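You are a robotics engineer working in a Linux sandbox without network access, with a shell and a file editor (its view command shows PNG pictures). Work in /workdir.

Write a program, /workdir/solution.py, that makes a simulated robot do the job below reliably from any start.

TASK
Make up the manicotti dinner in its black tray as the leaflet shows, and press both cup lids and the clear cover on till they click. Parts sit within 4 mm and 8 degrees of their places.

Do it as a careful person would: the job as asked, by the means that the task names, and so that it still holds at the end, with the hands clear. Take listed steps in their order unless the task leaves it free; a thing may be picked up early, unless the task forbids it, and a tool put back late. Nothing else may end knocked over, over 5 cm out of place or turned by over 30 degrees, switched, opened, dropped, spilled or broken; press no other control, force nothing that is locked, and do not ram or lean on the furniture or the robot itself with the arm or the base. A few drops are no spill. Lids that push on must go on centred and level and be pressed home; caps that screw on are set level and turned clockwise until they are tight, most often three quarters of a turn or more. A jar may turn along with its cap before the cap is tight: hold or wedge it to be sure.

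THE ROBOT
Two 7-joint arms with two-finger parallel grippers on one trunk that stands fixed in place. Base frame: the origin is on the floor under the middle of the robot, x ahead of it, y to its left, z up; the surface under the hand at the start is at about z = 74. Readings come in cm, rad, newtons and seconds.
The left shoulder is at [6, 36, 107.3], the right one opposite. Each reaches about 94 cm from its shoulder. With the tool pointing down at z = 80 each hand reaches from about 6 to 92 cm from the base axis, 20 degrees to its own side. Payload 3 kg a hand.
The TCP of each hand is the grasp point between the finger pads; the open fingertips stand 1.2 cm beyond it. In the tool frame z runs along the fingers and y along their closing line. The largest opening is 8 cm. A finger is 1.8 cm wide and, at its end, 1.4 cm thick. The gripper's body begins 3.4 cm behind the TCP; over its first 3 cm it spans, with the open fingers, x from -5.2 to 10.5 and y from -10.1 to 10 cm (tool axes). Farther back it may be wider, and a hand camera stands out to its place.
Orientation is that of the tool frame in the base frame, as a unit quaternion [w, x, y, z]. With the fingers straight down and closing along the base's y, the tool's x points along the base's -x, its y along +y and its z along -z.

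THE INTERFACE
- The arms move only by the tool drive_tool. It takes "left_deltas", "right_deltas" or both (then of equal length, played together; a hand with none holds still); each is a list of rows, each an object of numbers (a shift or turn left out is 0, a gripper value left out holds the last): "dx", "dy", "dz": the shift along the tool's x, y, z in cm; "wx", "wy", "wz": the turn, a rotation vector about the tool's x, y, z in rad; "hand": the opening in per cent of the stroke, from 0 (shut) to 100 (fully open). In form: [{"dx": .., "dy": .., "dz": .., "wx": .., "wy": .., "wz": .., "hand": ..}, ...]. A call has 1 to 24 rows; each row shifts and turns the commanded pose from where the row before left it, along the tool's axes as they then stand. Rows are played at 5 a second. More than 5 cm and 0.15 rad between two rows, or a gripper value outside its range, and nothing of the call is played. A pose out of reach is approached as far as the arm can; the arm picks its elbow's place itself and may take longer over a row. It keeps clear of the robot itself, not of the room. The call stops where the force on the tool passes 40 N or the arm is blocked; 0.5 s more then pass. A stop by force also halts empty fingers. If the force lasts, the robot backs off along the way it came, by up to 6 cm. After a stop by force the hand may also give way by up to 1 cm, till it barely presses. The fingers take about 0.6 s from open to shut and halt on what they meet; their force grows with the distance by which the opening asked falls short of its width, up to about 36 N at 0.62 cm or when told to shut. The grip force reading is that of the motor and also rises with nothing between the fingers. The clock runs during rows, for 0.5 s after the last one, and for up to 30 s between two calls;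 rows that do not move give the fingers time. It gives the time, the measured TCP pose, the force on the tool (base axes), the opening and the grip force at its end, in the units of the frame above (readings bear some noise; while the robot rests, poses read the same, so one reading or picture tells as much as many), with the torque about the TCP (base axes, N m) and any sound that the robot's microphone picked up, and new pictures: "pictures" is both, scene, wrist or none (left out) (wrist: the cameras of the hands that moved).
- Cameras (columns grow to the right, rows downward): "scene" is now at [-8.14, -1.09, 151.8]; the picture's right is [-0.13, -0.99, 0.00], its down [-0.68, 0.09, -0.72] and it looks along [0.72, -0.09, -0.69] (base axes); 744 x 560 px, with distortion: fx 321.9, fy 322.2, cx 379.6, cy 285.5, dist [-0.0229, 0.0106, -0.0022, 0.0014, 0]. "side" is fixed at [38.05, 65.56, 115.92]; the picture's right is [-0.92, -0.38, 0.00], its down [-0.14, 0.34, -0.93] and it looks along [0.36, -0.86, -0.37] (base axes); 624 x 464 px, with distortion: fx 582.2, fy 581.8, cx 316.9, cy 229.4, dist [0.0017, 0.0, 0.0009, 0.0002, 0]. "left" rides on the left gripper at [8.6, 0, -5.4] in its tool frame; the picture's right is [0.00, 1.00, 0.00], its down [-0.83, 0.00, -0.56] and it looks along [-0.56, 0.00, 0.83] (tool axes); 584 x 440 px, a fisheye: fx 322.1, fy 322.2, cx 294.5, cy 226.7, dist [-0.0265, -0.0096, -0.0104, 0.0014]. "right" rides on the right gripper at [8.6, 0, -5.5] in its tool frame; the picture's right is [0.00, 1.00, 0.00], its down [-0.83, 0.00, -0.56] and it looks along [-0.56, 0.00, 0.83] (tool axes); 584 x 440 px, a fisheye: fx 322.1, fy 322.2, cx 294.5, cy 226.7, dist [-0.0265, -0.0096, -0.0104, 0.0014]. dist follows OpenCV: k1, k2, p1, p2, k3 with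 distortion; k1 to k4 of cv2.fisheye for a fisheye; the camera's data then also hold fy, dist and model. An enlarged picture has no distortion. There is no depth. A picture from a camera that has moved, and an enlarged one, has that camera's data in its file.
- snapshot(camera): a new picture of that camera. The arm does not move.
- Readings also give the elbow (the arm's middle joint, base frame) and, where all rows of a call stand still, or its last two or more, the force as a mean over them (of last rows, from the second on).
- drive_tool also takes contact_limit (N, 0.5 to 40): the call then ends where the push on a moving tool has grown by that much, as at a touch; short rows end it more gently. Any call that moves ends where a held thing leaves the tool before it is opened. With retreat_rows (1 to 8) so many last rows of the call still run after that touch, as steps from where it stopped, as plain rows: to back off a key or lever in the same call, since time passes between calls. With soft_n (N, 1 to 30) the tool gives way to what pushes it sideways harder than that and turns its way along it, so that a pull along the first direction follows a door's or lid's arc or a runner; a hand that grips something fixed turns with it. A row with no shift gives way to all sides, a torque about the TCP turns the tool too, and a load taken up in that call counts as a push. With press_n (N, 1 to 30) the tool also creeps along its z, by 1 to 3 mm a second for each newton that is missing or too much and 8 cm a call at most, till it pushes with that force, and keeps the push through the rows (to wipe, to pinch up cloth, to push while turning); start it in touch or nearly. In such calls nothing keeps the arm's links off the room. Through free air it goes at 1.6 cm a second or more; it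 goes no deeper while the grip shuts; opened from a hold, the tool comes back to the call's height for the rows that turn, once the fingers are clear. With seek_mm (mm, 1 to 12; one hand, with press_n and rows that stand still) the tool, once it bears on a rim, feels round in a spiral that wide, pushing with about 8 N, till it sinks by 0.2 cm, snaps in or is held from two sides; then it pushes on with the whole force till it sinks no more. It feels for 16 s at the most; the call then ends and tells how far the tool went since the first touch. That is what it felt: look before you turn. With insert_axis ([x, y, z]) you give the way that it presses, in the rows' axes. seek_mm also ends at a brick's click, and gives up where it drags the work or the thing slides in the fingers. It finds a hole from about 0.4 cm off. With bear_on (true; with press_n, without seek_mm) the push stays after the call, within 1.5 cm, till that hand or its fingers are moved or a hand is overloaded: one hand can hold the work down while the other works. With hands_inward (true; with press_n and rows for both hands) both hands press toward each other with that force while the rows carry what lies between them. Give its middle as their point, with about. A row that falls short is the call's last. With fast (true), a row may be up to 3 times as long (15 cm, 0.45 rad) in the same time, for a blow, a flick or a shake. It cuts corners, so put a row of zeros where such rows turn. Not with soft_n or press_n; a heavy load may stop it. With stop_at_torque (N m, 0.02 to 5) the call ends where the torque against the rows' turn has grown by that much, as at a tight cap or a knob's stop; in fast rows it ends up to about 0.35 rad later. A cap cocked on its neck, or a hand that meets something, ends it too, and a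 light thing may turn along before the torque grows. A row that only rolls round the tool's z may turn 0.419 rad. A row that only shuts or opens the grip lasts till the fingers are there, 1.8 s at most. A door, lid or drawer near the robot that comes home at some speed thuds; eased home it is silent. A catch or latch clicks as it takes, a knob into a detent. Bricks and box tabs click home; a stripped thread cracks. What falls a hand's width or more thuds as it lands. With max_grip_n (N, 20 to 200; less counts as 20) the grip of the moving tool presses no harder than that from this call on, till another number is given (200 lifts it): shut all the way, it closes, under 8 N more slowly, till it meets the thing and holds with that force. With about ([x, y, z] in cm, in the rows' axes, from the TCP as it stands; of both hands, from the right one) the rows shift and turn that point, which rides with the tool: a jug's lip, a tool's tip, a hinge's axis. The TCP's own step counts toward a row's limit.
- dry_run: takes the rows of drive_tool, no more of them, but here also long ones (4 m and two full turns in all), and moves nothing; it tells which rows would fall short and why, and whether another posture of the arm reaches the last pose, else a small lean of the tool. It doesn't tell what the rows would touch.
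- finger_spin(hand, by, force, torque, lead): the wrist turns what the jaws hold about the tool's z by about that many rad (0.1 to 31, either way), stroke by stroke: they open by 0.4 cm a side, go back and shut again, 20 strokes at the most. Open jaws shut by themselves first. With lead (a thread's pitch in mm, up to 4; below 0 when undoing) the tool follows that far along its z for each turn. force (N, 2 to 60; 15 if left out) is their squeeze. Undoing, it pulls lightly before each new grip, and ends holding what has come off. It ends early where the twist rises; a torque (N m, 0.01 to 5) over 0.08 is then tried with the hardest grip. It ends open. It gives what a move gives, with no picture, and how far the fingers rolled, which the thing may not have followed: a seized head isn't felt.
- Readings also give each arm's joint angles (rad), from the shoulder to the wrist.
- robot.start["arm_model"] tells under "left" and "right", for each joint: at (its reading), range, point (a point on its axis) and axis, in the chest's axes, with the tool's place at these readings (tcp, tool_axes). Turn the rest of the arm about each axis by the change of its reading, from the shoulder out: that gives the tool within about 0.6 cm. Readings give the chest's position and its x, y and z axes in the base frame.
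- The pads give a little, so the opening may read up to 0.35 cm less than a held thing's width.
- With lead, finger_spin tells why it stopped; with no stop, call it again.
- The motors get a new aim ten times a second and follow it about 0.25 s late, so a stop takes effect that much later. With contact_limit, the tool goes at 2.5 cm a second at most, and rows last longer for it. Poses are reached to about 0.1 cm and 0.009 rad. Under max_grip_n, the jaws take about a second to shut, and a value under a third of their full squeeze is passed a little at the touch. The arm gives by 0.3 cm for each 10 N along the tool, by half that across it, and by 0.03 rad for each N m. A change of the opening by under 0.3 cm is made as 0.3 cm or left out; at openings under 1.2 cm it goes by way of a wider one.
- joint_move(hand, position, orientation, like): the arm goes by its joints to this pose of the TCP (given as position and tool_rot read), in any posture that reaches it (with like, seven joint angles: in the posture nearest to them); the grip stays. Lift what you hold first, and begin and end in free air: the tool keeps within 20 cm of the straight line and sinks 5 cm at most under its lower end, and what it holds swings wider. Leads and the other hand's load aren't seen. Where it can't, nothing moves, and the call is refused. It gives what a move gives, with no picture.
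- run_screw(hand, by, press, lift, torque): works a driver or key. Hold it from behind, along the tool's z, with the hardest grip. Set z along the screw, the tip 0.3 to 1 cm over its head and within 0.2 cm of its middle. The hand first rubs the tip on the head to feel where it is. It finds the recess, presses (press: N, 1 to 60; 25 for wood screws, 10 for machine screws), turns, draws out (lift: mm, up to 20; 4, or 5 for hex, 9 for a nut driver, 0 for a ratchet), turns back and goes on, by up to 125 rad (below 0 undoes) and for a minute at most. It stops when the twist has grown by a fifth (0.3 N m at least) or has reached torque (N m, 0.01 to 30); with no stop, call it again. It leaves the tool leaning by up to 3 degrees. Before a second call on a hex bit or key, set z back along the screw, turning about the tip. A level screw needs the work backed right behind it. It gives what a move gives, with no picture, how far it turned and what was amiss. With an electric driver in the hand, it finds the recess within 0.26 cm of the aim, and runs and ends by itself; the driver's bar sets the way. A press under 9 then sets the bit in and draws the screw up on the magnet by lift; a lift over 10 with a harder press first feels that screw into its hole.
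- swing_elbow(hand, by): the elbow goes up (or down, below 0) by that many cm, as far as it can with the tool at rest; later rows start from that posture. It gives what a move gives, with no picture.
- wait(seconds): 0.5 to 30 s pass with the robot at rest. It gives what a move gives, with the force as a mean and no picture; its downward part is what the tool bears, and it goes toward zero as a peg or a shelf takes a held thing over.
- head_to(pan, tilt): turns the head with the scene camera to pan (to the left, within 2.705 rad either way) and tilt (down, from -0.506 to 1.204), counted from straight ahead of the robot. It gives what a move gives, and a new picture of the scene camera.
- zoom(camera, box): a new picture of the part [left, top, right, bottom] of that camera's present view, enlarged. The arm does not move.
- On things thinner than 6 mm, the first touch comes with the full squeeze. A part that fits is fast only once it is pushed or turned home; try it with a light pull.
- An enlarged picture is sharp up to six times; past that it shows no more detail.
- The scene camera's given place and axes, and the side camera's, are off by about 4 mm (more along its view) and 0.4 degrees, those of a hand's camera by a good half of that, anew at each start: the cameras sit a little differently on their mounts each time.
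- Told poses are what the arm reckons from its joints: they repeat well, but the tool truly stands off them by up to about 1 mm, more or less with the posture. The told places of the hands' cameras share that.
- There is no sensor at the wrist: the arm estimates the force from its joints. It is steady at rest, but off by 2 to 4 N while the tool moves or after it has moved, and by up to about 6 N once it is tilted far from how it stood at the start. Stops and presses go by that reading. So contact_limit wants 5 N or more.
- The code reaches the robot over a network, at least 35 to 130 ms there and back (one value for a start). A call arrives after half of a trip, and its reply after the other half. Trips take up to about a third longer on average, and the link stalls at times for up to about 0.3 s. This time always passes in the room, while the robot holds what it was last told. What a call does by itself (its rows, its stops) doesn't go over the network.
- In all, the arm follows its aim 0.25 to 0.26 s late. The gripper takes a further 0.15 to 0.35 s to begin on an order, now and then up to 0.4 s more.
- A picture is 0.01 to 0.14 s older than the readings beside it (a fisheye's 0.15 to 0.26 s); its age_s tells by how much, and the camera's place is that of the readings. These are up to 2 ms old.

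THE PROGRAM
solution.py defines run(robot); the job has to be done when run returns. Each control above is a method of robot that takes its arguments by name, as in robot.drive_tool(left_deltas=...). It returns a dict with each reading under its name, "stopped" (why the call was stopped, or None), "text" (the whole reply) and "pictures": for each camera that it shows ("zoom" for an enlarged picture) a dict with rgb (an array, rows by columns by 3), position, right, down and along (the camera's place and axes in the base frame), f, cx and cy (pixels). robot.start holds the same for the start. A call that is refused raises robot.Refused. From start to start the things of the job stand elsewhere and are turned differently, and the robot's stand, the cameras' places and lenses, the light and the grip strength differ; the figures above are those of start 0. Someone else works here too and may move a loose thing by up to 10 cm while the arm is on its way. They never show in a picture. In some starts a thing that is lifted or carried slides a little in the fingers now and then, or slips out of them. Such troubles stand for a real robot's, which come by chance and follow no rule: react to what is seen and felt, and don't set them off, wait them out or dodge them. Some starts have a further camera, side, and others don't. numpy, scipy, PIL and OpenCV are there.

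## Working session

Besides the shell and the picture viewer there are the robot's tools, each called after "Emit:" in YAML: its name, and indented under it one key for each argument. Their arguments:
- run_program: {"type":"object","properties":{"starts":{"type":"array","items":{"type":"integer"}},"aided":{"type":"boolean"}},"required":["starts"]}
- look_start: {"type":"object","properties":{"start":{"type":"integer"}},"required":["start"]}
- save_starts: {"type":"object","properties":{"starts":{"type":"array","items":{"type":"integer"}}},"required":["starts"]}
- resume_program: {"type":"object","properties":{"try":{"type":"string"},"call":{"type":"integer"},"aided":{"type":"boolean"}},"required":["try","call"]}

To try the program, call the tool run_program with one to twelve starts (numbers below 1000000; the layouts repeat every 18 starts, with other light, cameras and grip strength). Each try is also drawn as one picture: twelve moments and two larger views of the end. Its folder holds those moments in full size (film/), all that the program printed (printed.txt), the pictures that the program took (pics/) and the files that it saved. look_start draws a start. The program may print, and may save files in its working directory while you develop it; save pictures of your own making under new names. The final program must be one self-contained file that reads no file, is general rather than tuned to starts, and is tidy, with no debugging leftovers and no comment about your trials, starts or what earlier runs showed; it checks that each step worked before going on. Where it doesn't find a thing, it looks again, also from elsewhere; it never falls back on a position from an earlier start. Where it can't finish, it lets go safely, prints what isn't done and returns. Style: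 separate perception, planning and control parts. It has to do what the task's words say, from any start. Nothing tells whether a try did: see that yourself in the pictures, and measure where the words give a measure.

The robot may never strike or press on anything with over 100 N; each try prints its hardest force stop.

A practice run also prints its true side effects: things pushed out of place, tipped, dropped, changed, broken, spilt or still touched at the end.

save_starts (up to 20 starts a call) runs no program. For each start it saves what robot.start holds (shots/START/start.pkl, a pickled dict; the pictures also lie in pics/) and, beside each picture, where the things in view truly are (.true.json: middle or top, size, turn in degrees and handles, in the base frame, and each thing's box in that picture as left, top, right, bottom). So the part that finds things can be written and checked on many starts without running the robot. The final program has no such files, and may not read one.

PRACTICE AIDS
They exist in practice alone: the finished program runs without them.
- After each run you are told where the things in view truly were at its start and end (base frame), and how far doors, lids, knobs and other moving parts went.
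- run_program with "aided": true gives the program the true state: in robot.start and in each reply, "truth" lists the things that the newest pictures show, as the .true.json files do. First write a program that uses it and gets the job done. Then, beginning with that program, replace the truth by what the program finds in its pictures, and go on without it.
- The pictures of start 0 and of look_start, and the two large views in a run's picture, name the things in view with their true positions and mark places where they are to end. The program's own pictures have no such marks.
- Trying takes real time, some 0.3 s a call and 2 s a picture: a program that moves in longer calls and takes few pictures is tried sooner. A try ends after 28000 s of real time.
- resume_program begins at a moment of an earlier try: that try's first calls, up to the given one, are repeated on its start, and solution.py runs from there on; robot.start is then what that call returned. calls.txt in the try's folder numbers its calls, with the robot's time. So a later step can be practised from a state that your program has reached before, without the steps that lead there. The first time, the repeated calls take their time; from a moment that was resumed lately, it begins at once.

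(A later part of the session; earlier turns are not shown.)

```bash
cd /workdir && ls && ls src dev runs | head -80 && wc -l src/*.py && cat dev/build.sh
```

```text
dev
pics
runs
shots
solution.py
src
start0
v
dev:
aided.py
base.py
build.sh
cam0.py
colours.pkl
colours.py
data.py
drops.py
hooks.py
lib.py
lib2.py
mounts.pkl
traycal.py

runs:
002_start0
003_start0
004_start0
005_start0
006_start1
006_start2
006_start3
006_start4
006_start5
006_start6
007_start10
007_start11
007_start12
007_start13
007_start2
007_start7
007_start8
007_start9
008_start14
008_start15
009_start16
009_start17
009_start18
009_start19
009_start20
009_start21
009_start22
009_start23
009_start24
009_start25
010_start18
011_start16
011_start18
011_start19
011_start25
011_start26
011_start27
011_start28
011_start29
011_start30
011_start31
011_start32
011_start33
012_start25
013_start25
014_start25
015_start25

src:
a_geometry.py
b_things.py
c_vision.py
d_world.py
e_planning.py
f_control.py
  111 src/a_geometry.py
  151 src/b_things.py
  408 src/c_vision.py
  286 src/d_world.py
  239 src/e_planning.py
  415 src/f_control.py
 1610 total
#!/bin/sh
# usage: build.sh [extra files appended]
cd /workdir && cat src/[a-f]*.py "$@" > solution.py && python -c "import solution" && wc -l solution.py
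```

```bash
cd /workdir && cat src/a_geometry.py src/b_things.py
```

```text
"""Make up the manicotti dinner in its tray and press the lids and the cover on.

Lengths are in cm and poses in the robot's base frame unless a name says otherwise.
The file has five parts: geometry, the things of the job, perception, planning and control.
"""
import copy
import itertools
from dataclasses import dataclass

import cv2
import numpy as np
from scipy.spatial import ConvexHull, cKDTree
from scipy.spatial.transform import Rotation

# ======================================================================================
# Geometry
# ======================================================================================

X, Y, Z = np.eye(3)


def unit(v):
    return v / np.maximum(np.linalg.norm(v, axis=-1, keepdims=True), 1e-12)


def turn(axis, degrees):
    return Rotation.from_rotvec(np.radians(degrees) * axis).as_matrix()


def swing(start, end):
    """The shortest turn that brings one direction to another."""
    return turn(unit(np.cross(start, end)), angle_between(start, end))


def angle_between(a, b):
    return np.degrees(np.arccos(np.clip(a @ b, -1, 1)))


def ramp(value, zero, one):
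    return np.clip((value - zero) / (one - zero), 0, 1)


class Pose:
    """A rigid frame: its origin p and its axes as the columns of R."""

    def __init__(self, p=(0, 0, 0), R=np.eye(3)):
        self.p = np.array(p, float)
        self.R = np.array(R, float)

    def __matmul__(self, other):
        return Pose(self.apply(other.p), self.R @ other.R)

    def inverse(self):
        return Pose(-self.p @ self.R, self.R.T)

    def apply(self, points):
        return points @ self.R.T + self.p

    def shifted(self, by):
        return Pose(self.p + by, self.R)

    def nudged(self, change, axes=np.eye(3)):
        """Shifted by change[:3] and turned about its origin by change[3:], both along axes."""
        spin = Rotation.from_rotvec(axes @ change[3:]).as_matrix()
        return Pose(self.p + axes @ change[:3], spin @ self.R)

    def toward(self, other, share):
        """The pose that share of the way to another."""
        spin = Rotation.from_matrix(other.R @ self.R.T).as_rotvec()
        return self.nudged(share * np.append(other.p - self.p, spin))

    def gap(self, other):
        """The distance and the angle, in degrees, to another pose."""
        return np.linalg.norm(other.p - self.p), np.degrees(Rotation.from_matrix(other.R @ self.R.T).magnitude())

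    @property
    def yaw(self):
        return np.degrees(np.arctan2(self.R[1, 0], self.R[0, 0]))


def circle(radius, count):
    angles = np.linspace(0, 2 * np.pi, count, endpoint=False)
    return radius * np.stack([np.cos(angles), np.sin(angles), np.zeros(count)], 1)


def lathe(profile, count=48):
    """Points on a body turned about z from (height, radius) pairs."""
    return np.vstack([circle(radius, count) + height * Z for height, radius in profile])


def lattice(low, high, step):
    """Points that fill a box, its faces included."""
    axes = [np.linspace(a, b, int(np.ceil((b - a) / step)) + 1) for a, b in zip(low, high)]
    return np.stack(np.meshgrid(*axes, indexing="ij"), -1).reshape(-1, len(axes))


def slab(half, corner, *heights):
    """Points round a rectangle with rounded corners, at each of the heights."""
    arc = circle(corner, 16) @ turn(Z, 11.25).T
    return np.vstack([arc + np.sign(arc) * [half[0] - corner, half[1] - corner, 0] + z * Z for z in heights])


def rectangle(half_x, half_y, step, corner):
    """Points along the sides of a level rectangle, short of its corners, and their normals."""
    points, normals = [], []
    for normal, reach, span in ((X, half_x, half_y), (Y, half_y, half_x)):
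        along = lattice([corner - span], [span - corner], step) * np.cross(Z, normal)
        for side in (normal, -normal):
            points.append(along + reach * side)
            normals.append(np.tile(side, (len(along), 1)))
    return np.vstack(points), np.vstack(normals)


# ======================================================================================
# The things of the job and the robot
# ======================================================================================

TABLE_Z = 74.0
WORK_MIDDLE, WORK_HALF = np.array([74.0, -12.0, TABLE_Z]), np.array([24.0, 56.0])
BOARD_HALF, BOARD_THICKNESS = (16.0, 11.0), 1.2
BOARD_BODY = slab(BOARD_HALF, 0.3, 0, BOARD_THICKNESS)

# The tray's frame: origin on the table under its middle, x to its back, y to its left.
TRAY_HALF = (9.0, 13.75)
TRAY_WALL, TRAY_FLOOR, TRAY_DECK, TRAY_RIM = 0.25, 0.4, 1.2, 2.6
HOLDER_HALF, HOLDER_TOP = (10.6, 15.4), 0.9
TRAY_BODY = slab(TRAY_HALF, 0.5, HOLDER_TOP, TRAY_RIM)
SLOT_HALF, BALL_POCKET, CUP_POCKET = (5.125, 1.35), 1.56, 2.25
SLOTS = [np.array([2.6, 10.25 - 4.6 * i, 0]) for i in range(4)]
BALL_POCKETS = [np.array([-5.4, 9.45 - 6.1 * i, 0]) for i in range(3)]
CUP_POCKETS = [np.array([4.1, -9.45, 0]), np.array([-4.1, -9.45, 0])]
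LEAFLET_ZONE = lattice([0, -22, 0], [10, 40, 0], 0.9) @ np.array([X + 1.2 * Z, Y, Z]) + 17.5 * X

# The cover's frame: origin in the middle of its lower edge, x along it toward the label.
COVER_HALF, COVER_FLANGE, COVER_BAND = (14.24, 9.45), 0.92, 0.73
DOME_HALF, DOME_TOP = (13.0, 8.23), 3.62
LABEL = lattice([7.5, -7.7, DOME_TOP], [12.3, -3.5, DOME_TOP], 0.1)
HANDLE_TOP = 5.16
HANDLE = slab((3.56, 0.935), 0.35, 3.46, HANDLE_TOP)
SHELL = np.vstack([slab(COVER_HALF, 0.9, 0, COVER_FLANGE), slab(DOME_HALF, 0.7, DOME_TOP)])

# The other parts have their origin in their middle, z up and, if they are long, x along them.
ROLL_RADIUS, FILLING_RADIUS = 1.395, 1.145
SAUCE_RADIUS, SAUCE_TOP = 2.53, 1.6
ALONG_X = turn(Y, 90).T


@dataclass(frozen=True, eq=False)
class Form:
    """The shape of a part and the way to hold it."""

    skin: np.ndarray        # points that span its convex surface
    body: np.ndarray        # points all over it, to keep clear of
    foot: float             # height of its origin over what it rests on
    width: float            # between the pads
    level_within: float     # a measured tilt below this many degrees is taken for none
    heights: tuple          # of the TCP over its origin in a grip, the safest first
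    shifts: tuple = (0,)    # of the TCP from its middle toward the hand's camera
    spins: tuple = tuple(range(0, 360, 15))     # turns about the upright that leave it the same to the hand
    shut_to: tuple = (0,)   # openings asked in turn till the grip bears; a thin wall is barely squeezed
    squeeze: float = 200    # the most that the grip may press, in newtons


ROLL = Form(skin=lathe([(-5, ROLL_RADIUS), (5, ROLL_RADIUS)]) @ ALONG_X,
            body=lathe([(x, 1.35) for x in np.linspace(-5, 5, 17)], 20) @ ALONG_X,
            foot=1.35, width=2.7, level_within=2.2,
            heights=(0.8, 1.3, 1.7), shifts=(0, 1.5, 2.5, 3.2, 3.6), spins=(0, 180))
BALL = Form(skin=lathe([(1.67 * np.sin(a), 1.76 * np.cos(a)) for a in np.linspace(-1.5, 1.5, 21)], 40),
            body=lathe([(1.7 * np.sin(a), 1.85 * np.cos(a)) for a in np.linspace(-1.5, 1.5, 11)], 20),
            foot=1.7, width=3.6, level_within=180, heights=(0.45, 1.05, 1.5))
CUP = Form(skin=lathe([(-1.8, 2.01), (1.8, 2.57)]),
           body=lathe([(-1.8, 2.05), (-0.6, 2.25), (0.6, 2.42), (1.8, 2.6), (1.8, 1.8), (1.8, 0.9)], 28),
           foot=1.8, width=5.1, level_within=4.5, heights=(1.8,),
           shut_to=(5.06, 5.03, 5.0, 4.97, 4.93, 4.88, 4.8), squeeze=20)
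DISC = Form(skin=lathe([(-0.46, 2.91), (0.47, 2.91)]),
            body=lathe([(-0.5, 2.9), (0.5, 2.9), (0.5, 2.0), (0.5, 1.0)], 32),
            foot=0.5, width=5.75, level_within=4.0, heights=(0.92,))
DOME = Form(skin=SHELL,
            body=np.vstack([rectangle(*COVER_HALF, 0.7, 0)[0] + z * Z for z in (0, COVER_FLANGE)]
                           + [lattice([-13, -8.2, DOME_TOP], [13, 8.2, DOME_TOP], 0.8),
                              lattice([-3.5, -0.9, 5.3], [3.5, 0.9, 5.3], 0.6)]),
            foot=0.0, width=1.8, level_within=0.9, heights=(5.2,), shifts=(0, 1, 2), spins=(0, 180))


@dataclass(frozen=True, eq=False)
class Kind:
    """A kind of part and how it looks."""

    name: str
    form: Form
    count: int
    tone: tuple           # weights of log red, green and blue that set it off from its surroundings
    colour: tuple = ()    # middle and half range of its hue; ramps of its saturation and brightness


CHEESE = Kind("cheese manicotti", ROLL, 2, (0.7, 0.5, -1), ((44, 18), (0.08, 0.25), (50, 110)))
SPINACH = Kind("spinach manicotti", ROLL, 2, (0.3, 0.7, -1), ((74, 24), (0.2, 0.45), (6, 16)))
MEATBALL = Kind("meatball", BALL, 3, (1.3, -1, -0.3), ((12, 16), (0.15, 0.4), (6, 16)))
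MARINARA = Kind("marinara cup", CUP, 1, (1.3, 0.3, -1), ((24, 11), (0.35, 0.55), (50, 110)))
PESTO = Kind("pesto cup", CUP, 1, (0.5, 0.9, -1), ((74, 24), (0.3, 0.55), (10, 30)))
LID = Kind("cup lid", DISC, 2, (1, -0.7, -0.3), ((0, 8), (0.4, 0.6), (40, 90)))
COVER = Kind("clear cover", DOME, 1, (0.8, 0.7, 0.3))
KINDS = (COVER, LID, MARINARA, PESTO, SPINACH, CHEESE, MEATBALL)


@dataclass(eq=False)
class Part:
    kind: Kind
    pose: Pose

    @property
    def form(self):
        return self.kind.form


@dataclass(eq=False)
class Seat:
    """A place of the leaflet: what goes there, its pose in the tray's frame, what is in it."""

    name: str
    kind: Kind
    local: Pose
    clicks: bool = False
    under: object = None  # the seat that this one lies on
    part: Part = None


def leaflet_seats():
    """The leaflet's places in the order of its steps."""
    def in_pocket(name, kind, middle):
        return Seat(name, kind, Pose(middle + (TRAY_FLOOR + kind.form.foot) * Z))

    rolls = [in_pocket(f"slot {i + 1}", (CHEESE, SPINACH)[i % 2], SLOTS[i]) for i in (3, 2, 1, 0)]
    balls = [in_pocket(f"round pocket {i + 1}", MEATBALL, BALL_POCKETS[i]) for i in (2, 1, 0)]
    cups = [in_pocket("front cup pocket", PESTO, CUP_POCKETS[1]),
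            in_pocket("back cup pocket", MARINARA, CUP_POCKETS[0])]
    lids = [Seat(f"top of the {cup.kind.name}", LID, cup.local.shifted(1.75 * Z), True, cup) for cup in cups[::-1]]
    return rolls + balls + cups + lids + [Seat("tray's rim", COVER, Pose(2.05 * Z, turn(Z, -90)), True)]


SIDES = {"left": 1, "right": -1}
SHOULDER = {side: np.array([6.0, 36.0 * sign, 107.3]) for side, sign in SIDES.items()}
ARM_LENGTH, WRIST_OFFSET, WRIST_TO_TCP = 71.94, 8.8, 20.7
DOWN = np.diag([-1.0, 1.0, -1.0])
FULL_OPENING = 8.0

# A finger in the tool frame: z, and how far its two sides stand out from the pad's face.
FINGER = [(1.2, 0.0, 1.4), (-0.1, 0.0, 1.4), (-1.6, 0.9, 3.1), (-3.4, 1.0, 3.5)]
FINGER_HALF_WIDTH = 0.9
PALM_Z = -3.4
HAND_BOXES = np.array([[[-3.3, -10.2, -14], [3.3, 10.2, PALM_Z]],
                       [[-5.2, -5.0, -14], [0.0, 5.0, PALM_Z - 1]],
                       [[0.0, -2.6, -14], [10.2, 2.6, -4.6]]])

HAND_UNDERSIDE = np.vstack([lattice(low * [1, 1, 0] + high[2] * Z, high, 1.2) for low, high in HAND_BOXES])


def hand_points(opening):
    """Points on the underside of the hand and of its fingers at that opening, in the tool's frame."""
    fingers = [[x, side * (opening / 2 + y), z] for side in (1, -1) for z, near, far in FINGER
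               for y in (near, far) for x in (-FINGER_HALF_WIDTH, FINGER_HALF_WIDTH)]
    return np.vstack([fingers, HAND_UNDERSIDE])
```

```bash
cd /workdir && cat src/f_control.py
```

```text
# ======================================================================================
# Control
# ======================================================================================

PARKED = {"left": pointing_down([60, 58, 98]), "right": pointing_down([60, -64, 100])}
LOOKOUTS = {"left": [pointing_down([72, y, TABLE_Z + 22]) for y in (24, 2)],
            "right": [pointing_down([72, y, TABLE_Z + 22]) for y in (-20, -44)]}
MOST_ROWS, ROW_TURN = 24, 7.0
TOUCH_N, DRAG_N = 5, 5
LEAST_GRIP_N, LOST_GRIP_N = 3.0, 0.6
PRESS_N = (14, 22, 30)
HOVER = 2.2
MOVES_PER_SEAT = 14


class Mishap(Exception):
    """A step went wrong in a way that a fresh look may put right."""


class OutOfSight(Mishap):
    """A part isn't where it was thought to be."""


class Unfinished(Exception):
    """The job can't be brought to its end."""


class Arm:
    """One arm with its gripper and its camera."""

    def __init__(self, robot, side):
        self.robot, self.side, self.reply = robot, side, robot.start
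        self.aim = self.pose
        self.mount = np.zeros(6)
        self.hold = None            # the opening at which it holds a part
        self.clicked = False

    @property
    def pose(self):
        w, x, y, z = self.reply[f"{self.side}_tool_rot"]
        return Pose(self.reply[f"{self.side}_position"], Rotation.from_quat([x, y, z, w]).as_matrix())

    @property
    def opening(self):
        return self.reply[f"{self.side}_grip_width"]

    @property
    def grip_force(self):
        return self.reply[f"{self.side}_grasp_force"]

    def drive(self, rows, end, **options):
        """Play rows that lead to the pose end. Tells if they ran through."""
        self.reply = self.robot.drive_tool(**{f"{self.side}_deltas": rows}, **options)
        self.clicked |= "snap" in self.reply["text"]
        distance, angle = end.gap(self.pose)
        lost_track = self.reply["stopped"] or "press_n" in options or distance > 0.3 or angle > 1.5
        self.aim = end.toward(self.pose, 1.0 if lost_track else 0.3)
        if self.hold is not None and (self.opening < self.hold - 0.5 or self.grip_force < LOST_GRIP_N):
            self.hold = None
            raise Mishap("the part slipped out of the fingers")
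        return not self.reply["stopped"]

    def follow(self, poses, step, **options):
        """Go through the poses in rows of at most step. Tells if the arm got there unstopped."""
        stops = [self.aim]
        for goal in poses:
            start, (distance, angle) = stops[-1], stops[-1].gap(goal)
            count = int(np.ceil(max(distance / step, angle / ROW_TURN) - 0.002))
            stops += [start.toward(goal, (i + 1) / count) for i in range(count)]
        for first in range(0, len(stops) - 1, MOST_ROWS):
            batch = stops[first:first + MOST_ROWS + 1]
            changes = [a.inverse() @ b for a, b in zip(batch, batch[1:])]
            rows = [dict(zip(("dx", "dy", "dz", "wx", "wy", "wz"),
                             map(float, [*change.p, *Rotation.from_matrix(change.R).as_rotvec()])))
                    for change in changes]
            if not self.drive(rows, batch[-1], **options):
                return False
        return True

    def go(self, *poses, step=4.0):
        if not self.follow(poses, step):
            raise Mishap(f"the {self.side} arm was stopped on its way")

    def feel_toward(self, goal):
        """Creep to the goal, or till the tool touches something."""
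        self.follow([goal], 0.3, contact_limit=TOUCH_N)

    def open_to(self, opening):
        self.hold = None
        if abs(opening - self.opening) > 0.1:
            self.drive([{"hand": float(100 * min(opening / FULL_OPENING, 1))}, {}], self.aim)

    def close_on(self, form):
        self.clicked = False
        for opening in form.shut_to:
            self.drive([{"hand": 100 * opening / FULL_OPENING}] + [{}] * 4, self.aim, max_grip_n=form.squeeze)
            if self.grip_force > LEAST_GRIP_N and abs(self.opening - form.width) < 0.55:
                self.hold = self.opening
                return
            self.open_to(max(self.opening, form.width) + 0.45)
        raise Mishap("the fingers missed the part")

    def press(self, force, **options):
        self.drive([{}] * 8, self.aim, press_n=force, **options)

    def look(self):
        self.reply = self.robot.wait(seconds=0.5)
        picture = self.robot.snapshot(camera=self.side)["pictures"][self.side]
        return View(picture, self.pose, self.opening).mounted(self.mount)


class Head:
    """The scene camera."""

    def __init__(self, robot):
        self.robot, self.mount = robot, np.zeros(6)

    def overview(self):
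        x, y, z = WORK_MIDDLE - self.robot.start["pictures"]["scene"]["position"]
        reply = self.robot.head_to(pan=float(np.arctan2(y, x)), tilt=float(np.arctan2(-z, np.hypot(x, y))))
        return View(reply["pictures"]["scene"]).mounted(self.mount)

    def close_ups(self, overview):
        """Enlarged views of the left, middle and right of the table, each with the middle of what it shows."""
        looks = []
        for y in (30, -1, -32):
            middle = WORK_MIDDLE + y * Y
            pixel, half = overview.project(middle + Z), 0.27 * overview.focal * np.array([1, 0.75])
            reply = self.robot.zoom(camera="scene", box=[int(v) for v in (*(pixel - half), *(pixel + half))])
            looks.append((View(reply["pictures"]["zoom"]).mounted(self.mount), middle[:2], (24, 18)))
        return looks


class Cook:
    """Does the job step by step and checks each step."""

    def __init__(self, robot):
        self.world, self.head = World(), Head(robot)
        self.arms = {side: Arm(robot, side) for side in SIDES}

    def make_dinner(self):
        self.set_up()
        *contents, cover = self.world.seats
        for _ in range(3):
            for seat in contents:
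                self.fill(seat)
            if self.inspect(contents):
                self.fill(cover)
                return
        raise Unfinished("parts keep leaving their places")

    # ---- moving about ----

    def travel(self, arm, goal):
        """Take an empty hand to the goal, over everything on the table."""
        if np.linalg.norm((goal.p - arm.aim.p)[:2]) < 1 and goal.gap(arm.aim)[1] < 5:
            return arm.go(goal)
        relief = Relief(self.world.obstacles())
        poses = route(arm.side, arm.aim, goal, hand_points(FULL_OPENING), relief, 2.5)
        arm.go(*[at_least(pose, TABLE_Z + 10) for pose in poses[:-1]], goal)

    def park(self, *sides):
        for arm in (self.arms[side] for side in sides):
            if arm.aim.gap(PARKED[arm.side])[0] > 1:
                self.travel(arm, PARKED[arm.side])
                arm.open_to(FULL_OPENING)

    def take_arm(self, side):
        self.park(*(other for other in SIDES if other != side))
        return self.arms[side]

    def look_from(self, arm, pose):
        """Look with an open hand from that pose, or from as much higher as the things around ask for."""
        relief = Relief(self.world.obstacles())
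        self.travel(arm, at_least(pose, relief.safe_height(pose, hand_points(FULL_OPENING)) + 0.8))
        arm.open_to(FULL_OPENING)
        return arm.look()

    def let_go(self):
        """Set down whatever a hand still holds, and lift the hands off the work."""
        for arm in self.arms.values():
            if arm.hold is not None:
                opening, arm.hold = arm.hold + 0.6, None
                arm.feel_toward(arm.aim.shifted((TABLE_Z + 1.4 - arm.aim.p[2]) * Z))
                arm.open_to(opening)
            arm.follow([at_least(arm.aim, TABLE_Z + 10)], 1.5)

    # ---- getting to know the table ----

    def hand_looks(self):
        for side, poses in LOOKOUTS.items():
            for pose in poses:
                yield self.look_from(self.take_arm(side), pose), pose.p[:2], (20, 15)

    def set_up(self):
        """Find the tray, set the cameras right by it, and find all else."""
        world = self.world
        self.park(*SIDES)
        overview = self.head.overview()
        close_ups = [look[0] for look in self.head.close_ups(overview)]
        if not (world.find_tray(overview, close_ups)
                or any(world.find_tray(view, [view]) for view, *_ in self.hand_looks())):
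            raise Unfinished("the tray is nowhere to be seen")
        seen = world.tray
        for side in SIDES:
            self.set_camera_right(self.take_arm(side))
        self.head.mount = calibrate_head(close_ups, seen, world.tray)
        self.survey()

    def set_camera_right(self, arm):
        """Find the error of the mount of the arm's camera, and with it the tray's exact pose."""
        world = self.world
        for height in (12, 15, 18):
            views = [self.look_from(arm, pose) for pose in calibration_poses(arm.side, world.tray.p + height * Z)]
            tray, mount, quality = calibrate_hand(views, world.tray)
            if quality > 0.7:
                world.tray, world.tray_home, arm.mount = tray, tray, mount
                return
        raise Unfinished(f"the {arm.side} hand's camera can't make out the tray")

    def survey(self, thorough=False):
        """Find the loose parts from the head, and also from the hands if need be."""
        self.park(*SIDES)
        overview = self.head.overview()
        looks = self.head.close_ups(overview)
        self.world.find_board(overview)
        self.world.find_loose_parts(looks)
        if thorough or len(self.world.parts) < len(self.world.seats):
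            self.world.find_loose_parts(looks + list(self.hand_looks()))

    def inspect(self, seats):
        """Check from above that the parts are still in these seats. Tells if they all are."""
        world = self.world
        arm = self.take_arm("right")
        doubtful = [seat for seat in seats if not any(other.under is seat for other in seats)]
        for yaw in (0, -60, 60):
            if doubtful:
                view = self.look_from(arm, pointing_down(world.tray.p + 13 * Z, world.tray.yaw + yaw))
                world.see_tray(view)
                doubtful = [seat for seat in doubtful if not world.confirm(view, seat)]
        for seat in doubtful:
            seat.part = None
        if doubtful:
            self.survey()
        return not doubtful

    # ---- one seat ----

    def fill(self, seat):
        """Keep moving parts of the right kind till one lies in the seat."""
        sought = 0
        for _ in range(MOVES_PER_SEAT):
            if seat.part is not None:
                return
            try:
                self.advance(seat)
            except Mishap as mishap:
                print(f"{seat.kind.name} for the {seat.name}: {mishap}; looking again")
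                self.let_go()
                self.survey(thorough=isinstance(mishap, OutOfSight) and sought > 0)
                sought += isinstance(mishap, OutOfSight)
        if seat.part is None:
            raise Unfinished(f"no {seat.kind.name} could be set in the {seat.name}")

    def plan(self, part, seat):
        return plan_move(self.world, part, seat, {side: arm.aim for side, arm in self.arms.items()})

    def advance(self, seat):
        """Bring a part to the seat, or to a stopover on its way there."""
        world = self.world
        parts = world.loose(seat.kind)
        if not parts:
            raise OutOfSight("none is in sight")
        parts = [part for part in parts if world.over_tray(part.pose.p)] or parts
        moves = [move for move in (self.plan(part, seat) for part in parts) if move]
        if not moves:
            return self.free(parts[0], seat)
        move = self.close_in(min(moves, key=lambda move: move.cost + 0.1 * move.pick.tool.gap(move.place.tool)[0]), seat)
        if move is not None:
            arm = self.arms[move.side]
            held = self.pick(arm, move)
            self.carry(arm, move, held)
            self.place(arm, move, held)
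            self.check(arm, move, seat)

    def look_at(self, side, pose, part, seat, within):
        """Measure a part and its neighbours from that pose. Tells if it is still to be brought to the seat."""
        view = self.look_from(self.take_arm(side), pose)
        if not self.world.see_part(view, part, within):
            raise OutOfSight("it isn't where it was")
        self.world.see_neighbours(view, part)
        if not seat.clicks and self.world.is_in(part, seat):
            seat.part = part
        return seat.part is None

    def free(self, part, seat):
        """Look closely at a part that no hand can take and, if that is truly so, draw it into the open."""
        lookouts = poses_over(part, part.form.heights[0] + 5)
        if not lookouts:
            raise Mishap("it is out of reach")
        if not self.look_at(*lookouts[0], part, seat, 11.0) or self.plan(part, seat):
            return
        drag = plan_drag(self.world, part)
        if drag is None:
            raise Mishap("no hand can take it")
        arm = self.take_arm(drag.side)
        self.travel(arm, drag.tool.shifted(2 * Z))
        arm.open_to(0)
        arm.feel_toward(drag.tool.shifted(-0.6 * Z))
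        arm.follow([arm.aim.shifted(drag.by)], 0.4, press_n=DRAG_N)
        arm.go(arm.aim.shifted(3 * Z), step=1.0)
        part.pose = part.pose.shifted(drag.by)

    def close_in(self, move, seat):
        """Measure the part from ever nearer till it lies still. Gives the move to make now, if there is one."""
        part, height, within = move.part, 7.0, 11.0
        for _ in range(6):
            before = part.pose
            if not self.look_at(move.side, move.pick.tool.shifted(height * Z), part, seat, within):
                return None
            looked, move = move, self.plan(part, seat)
            if move is None:
                return None
            shift, turned = looked.pick.tool.gap(move.pick.tool)
            still = np.linalg.norm(part.pose.p - before.p) < 0.35
            if height < 5 and still and move.side == looked.side and turned < 20:
                return move
            height, within = (3.5, 3.0) if shift < 4 and move.side == looked.side else (7.0, 11.0)
        raise Mishap("it doesn't lie still")

    def pick(self, arm, move):
        """Take the part. Gives its pose in the tool's frame."""
        tool, form = move.pick.tool, move.part.form
        above = tool.shifted(tool.R[:, 2] * (arm.aim.p[2] - tool.p[2]) / tool.R[2, 2])
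        arm.go(above)
        arm.open_to(form.width + min(move.pick.room, 1.8))
        for _ in range(2):
            arm.feel_toward(tool)
            if (tool.p - arm.pose.p) @ tool.R[:, 2] < 0.3:
                arm.close_on(form)
                return tool.inverse() @ move.part.pose
        arm.go(above, step=1.0)
        raise Mishap("the fingers came down on something")

    def carry(self, arm, move, held):
        """Bring the held part over its seat."""
        body = held.apply(move.part.form.body)
        margin = 1.0 + 0.08 * np.linalg.norm(body, axis=1).max()
        relief = Relief(self.world.obstacles(without=move.part))
        arm.go(*route(arm.side, arm.aim, move.place.tool.shifted(HOVER * Z),
                      np.vstack([body, hand_points(arm.hold)]), relief, margin), step=1.5)

    def line_up(self, arm, move, held):
        """Measure the held part and the tray in one picture. Gives the tool's pose that seats the part."""
        part = move.part
        for _ in range(3):
            view = arm.look()
            seen, quality = measure_held(view, part.kind, arm.pose, held)
            held = seen if quality > 0.35 else held
            part.pose = arm.pose @ held
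            if part.kind is not COVER:
                self.world.see_tray(view, part)
            goal = setting_pose(part.form, move.place.tool, held, self.world.seat_pose(move.seat))
            shift, turned = arm.pose.gap(goal.shifted(HOVER * Z))
            arm.go(goal.shifted(HOVER * Z), step=1.0)
            if shift < 0.5 and turned < 1.5:
                break
        return goal

    def place(self, arm, move, held):
        """Lower the part into its seat, press it home if it has to click, and let it go."""
        seat, form = move.seat, move.part.form
        goal = self.line_up(arm, move, held)
        for offset in (0 * X, 0.2 * X, -0.2 * X, 0.2 * Y, -0.2 * Y):
            aim = goal.shifted(self.world.tray.R @ offset)
            if offset.any():
                arm.go(arm.aim.shifted(0.6 * Z), aim.shifted(1.5 * Z), step=0.6)
            arm.feel_toward(aim.shifted(-0.25 * Z))
            if arm.pose.p[2] - goal.p[2] < 0.45:
                break
        for force in PRESS_N:
            if seat.clicks and not arm.clicked:
                arm.press(force)
        if seat.clicks and not arm.clicked:
            arm.press(PRESS_N[-1], seek_mm=3)
        arm.open_to(form.width + np.clip(move.place.room, 0.45, 0.9))
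        arm.go(arm.aim.shifted(-3 * arm.aim.R[:, 2]), step=1.0)
        move.part.pose = self.world.seat_pose(seat)

    def check(self, arm, move, seat):
        """See where the part lies now; it counts as seated if that is right and it clicked where it must."""
        world, part = self.world, move.part
        view = self.look_from(arm, move.place.tool.shifted(5 * Z))
        if part.kind is not COVER:
            world.see_tray(view)
        seen = world.see_part(view, part, 3.0)
        if move.seat is seat and (arm.clicked if seat.clicks else seen and world.is_in(part, seat)):
            seat.part = part


def run(robot):
    cook = Cook(robot)
    try:
        cook.make_dinner()
    except (Mishap, Unfinished, robot.Refused) as trouble:
        print(f"Giving up: {trouble}.")
    try:
        cook.let_go()
        cook.park(*SIDES)
    except (Mishap, robot.Refused) as trouble:
        print(f"The hands couldn't be parked: {trouble}.")
    missing = [f"{seat.kind.name} ({seat.name})" for seat in cook.world.seats if seat.part is None]
    print("Not done: " + ", ".join(missing) if missing else "The dinner is made up; lids and cover clicked home.")
```

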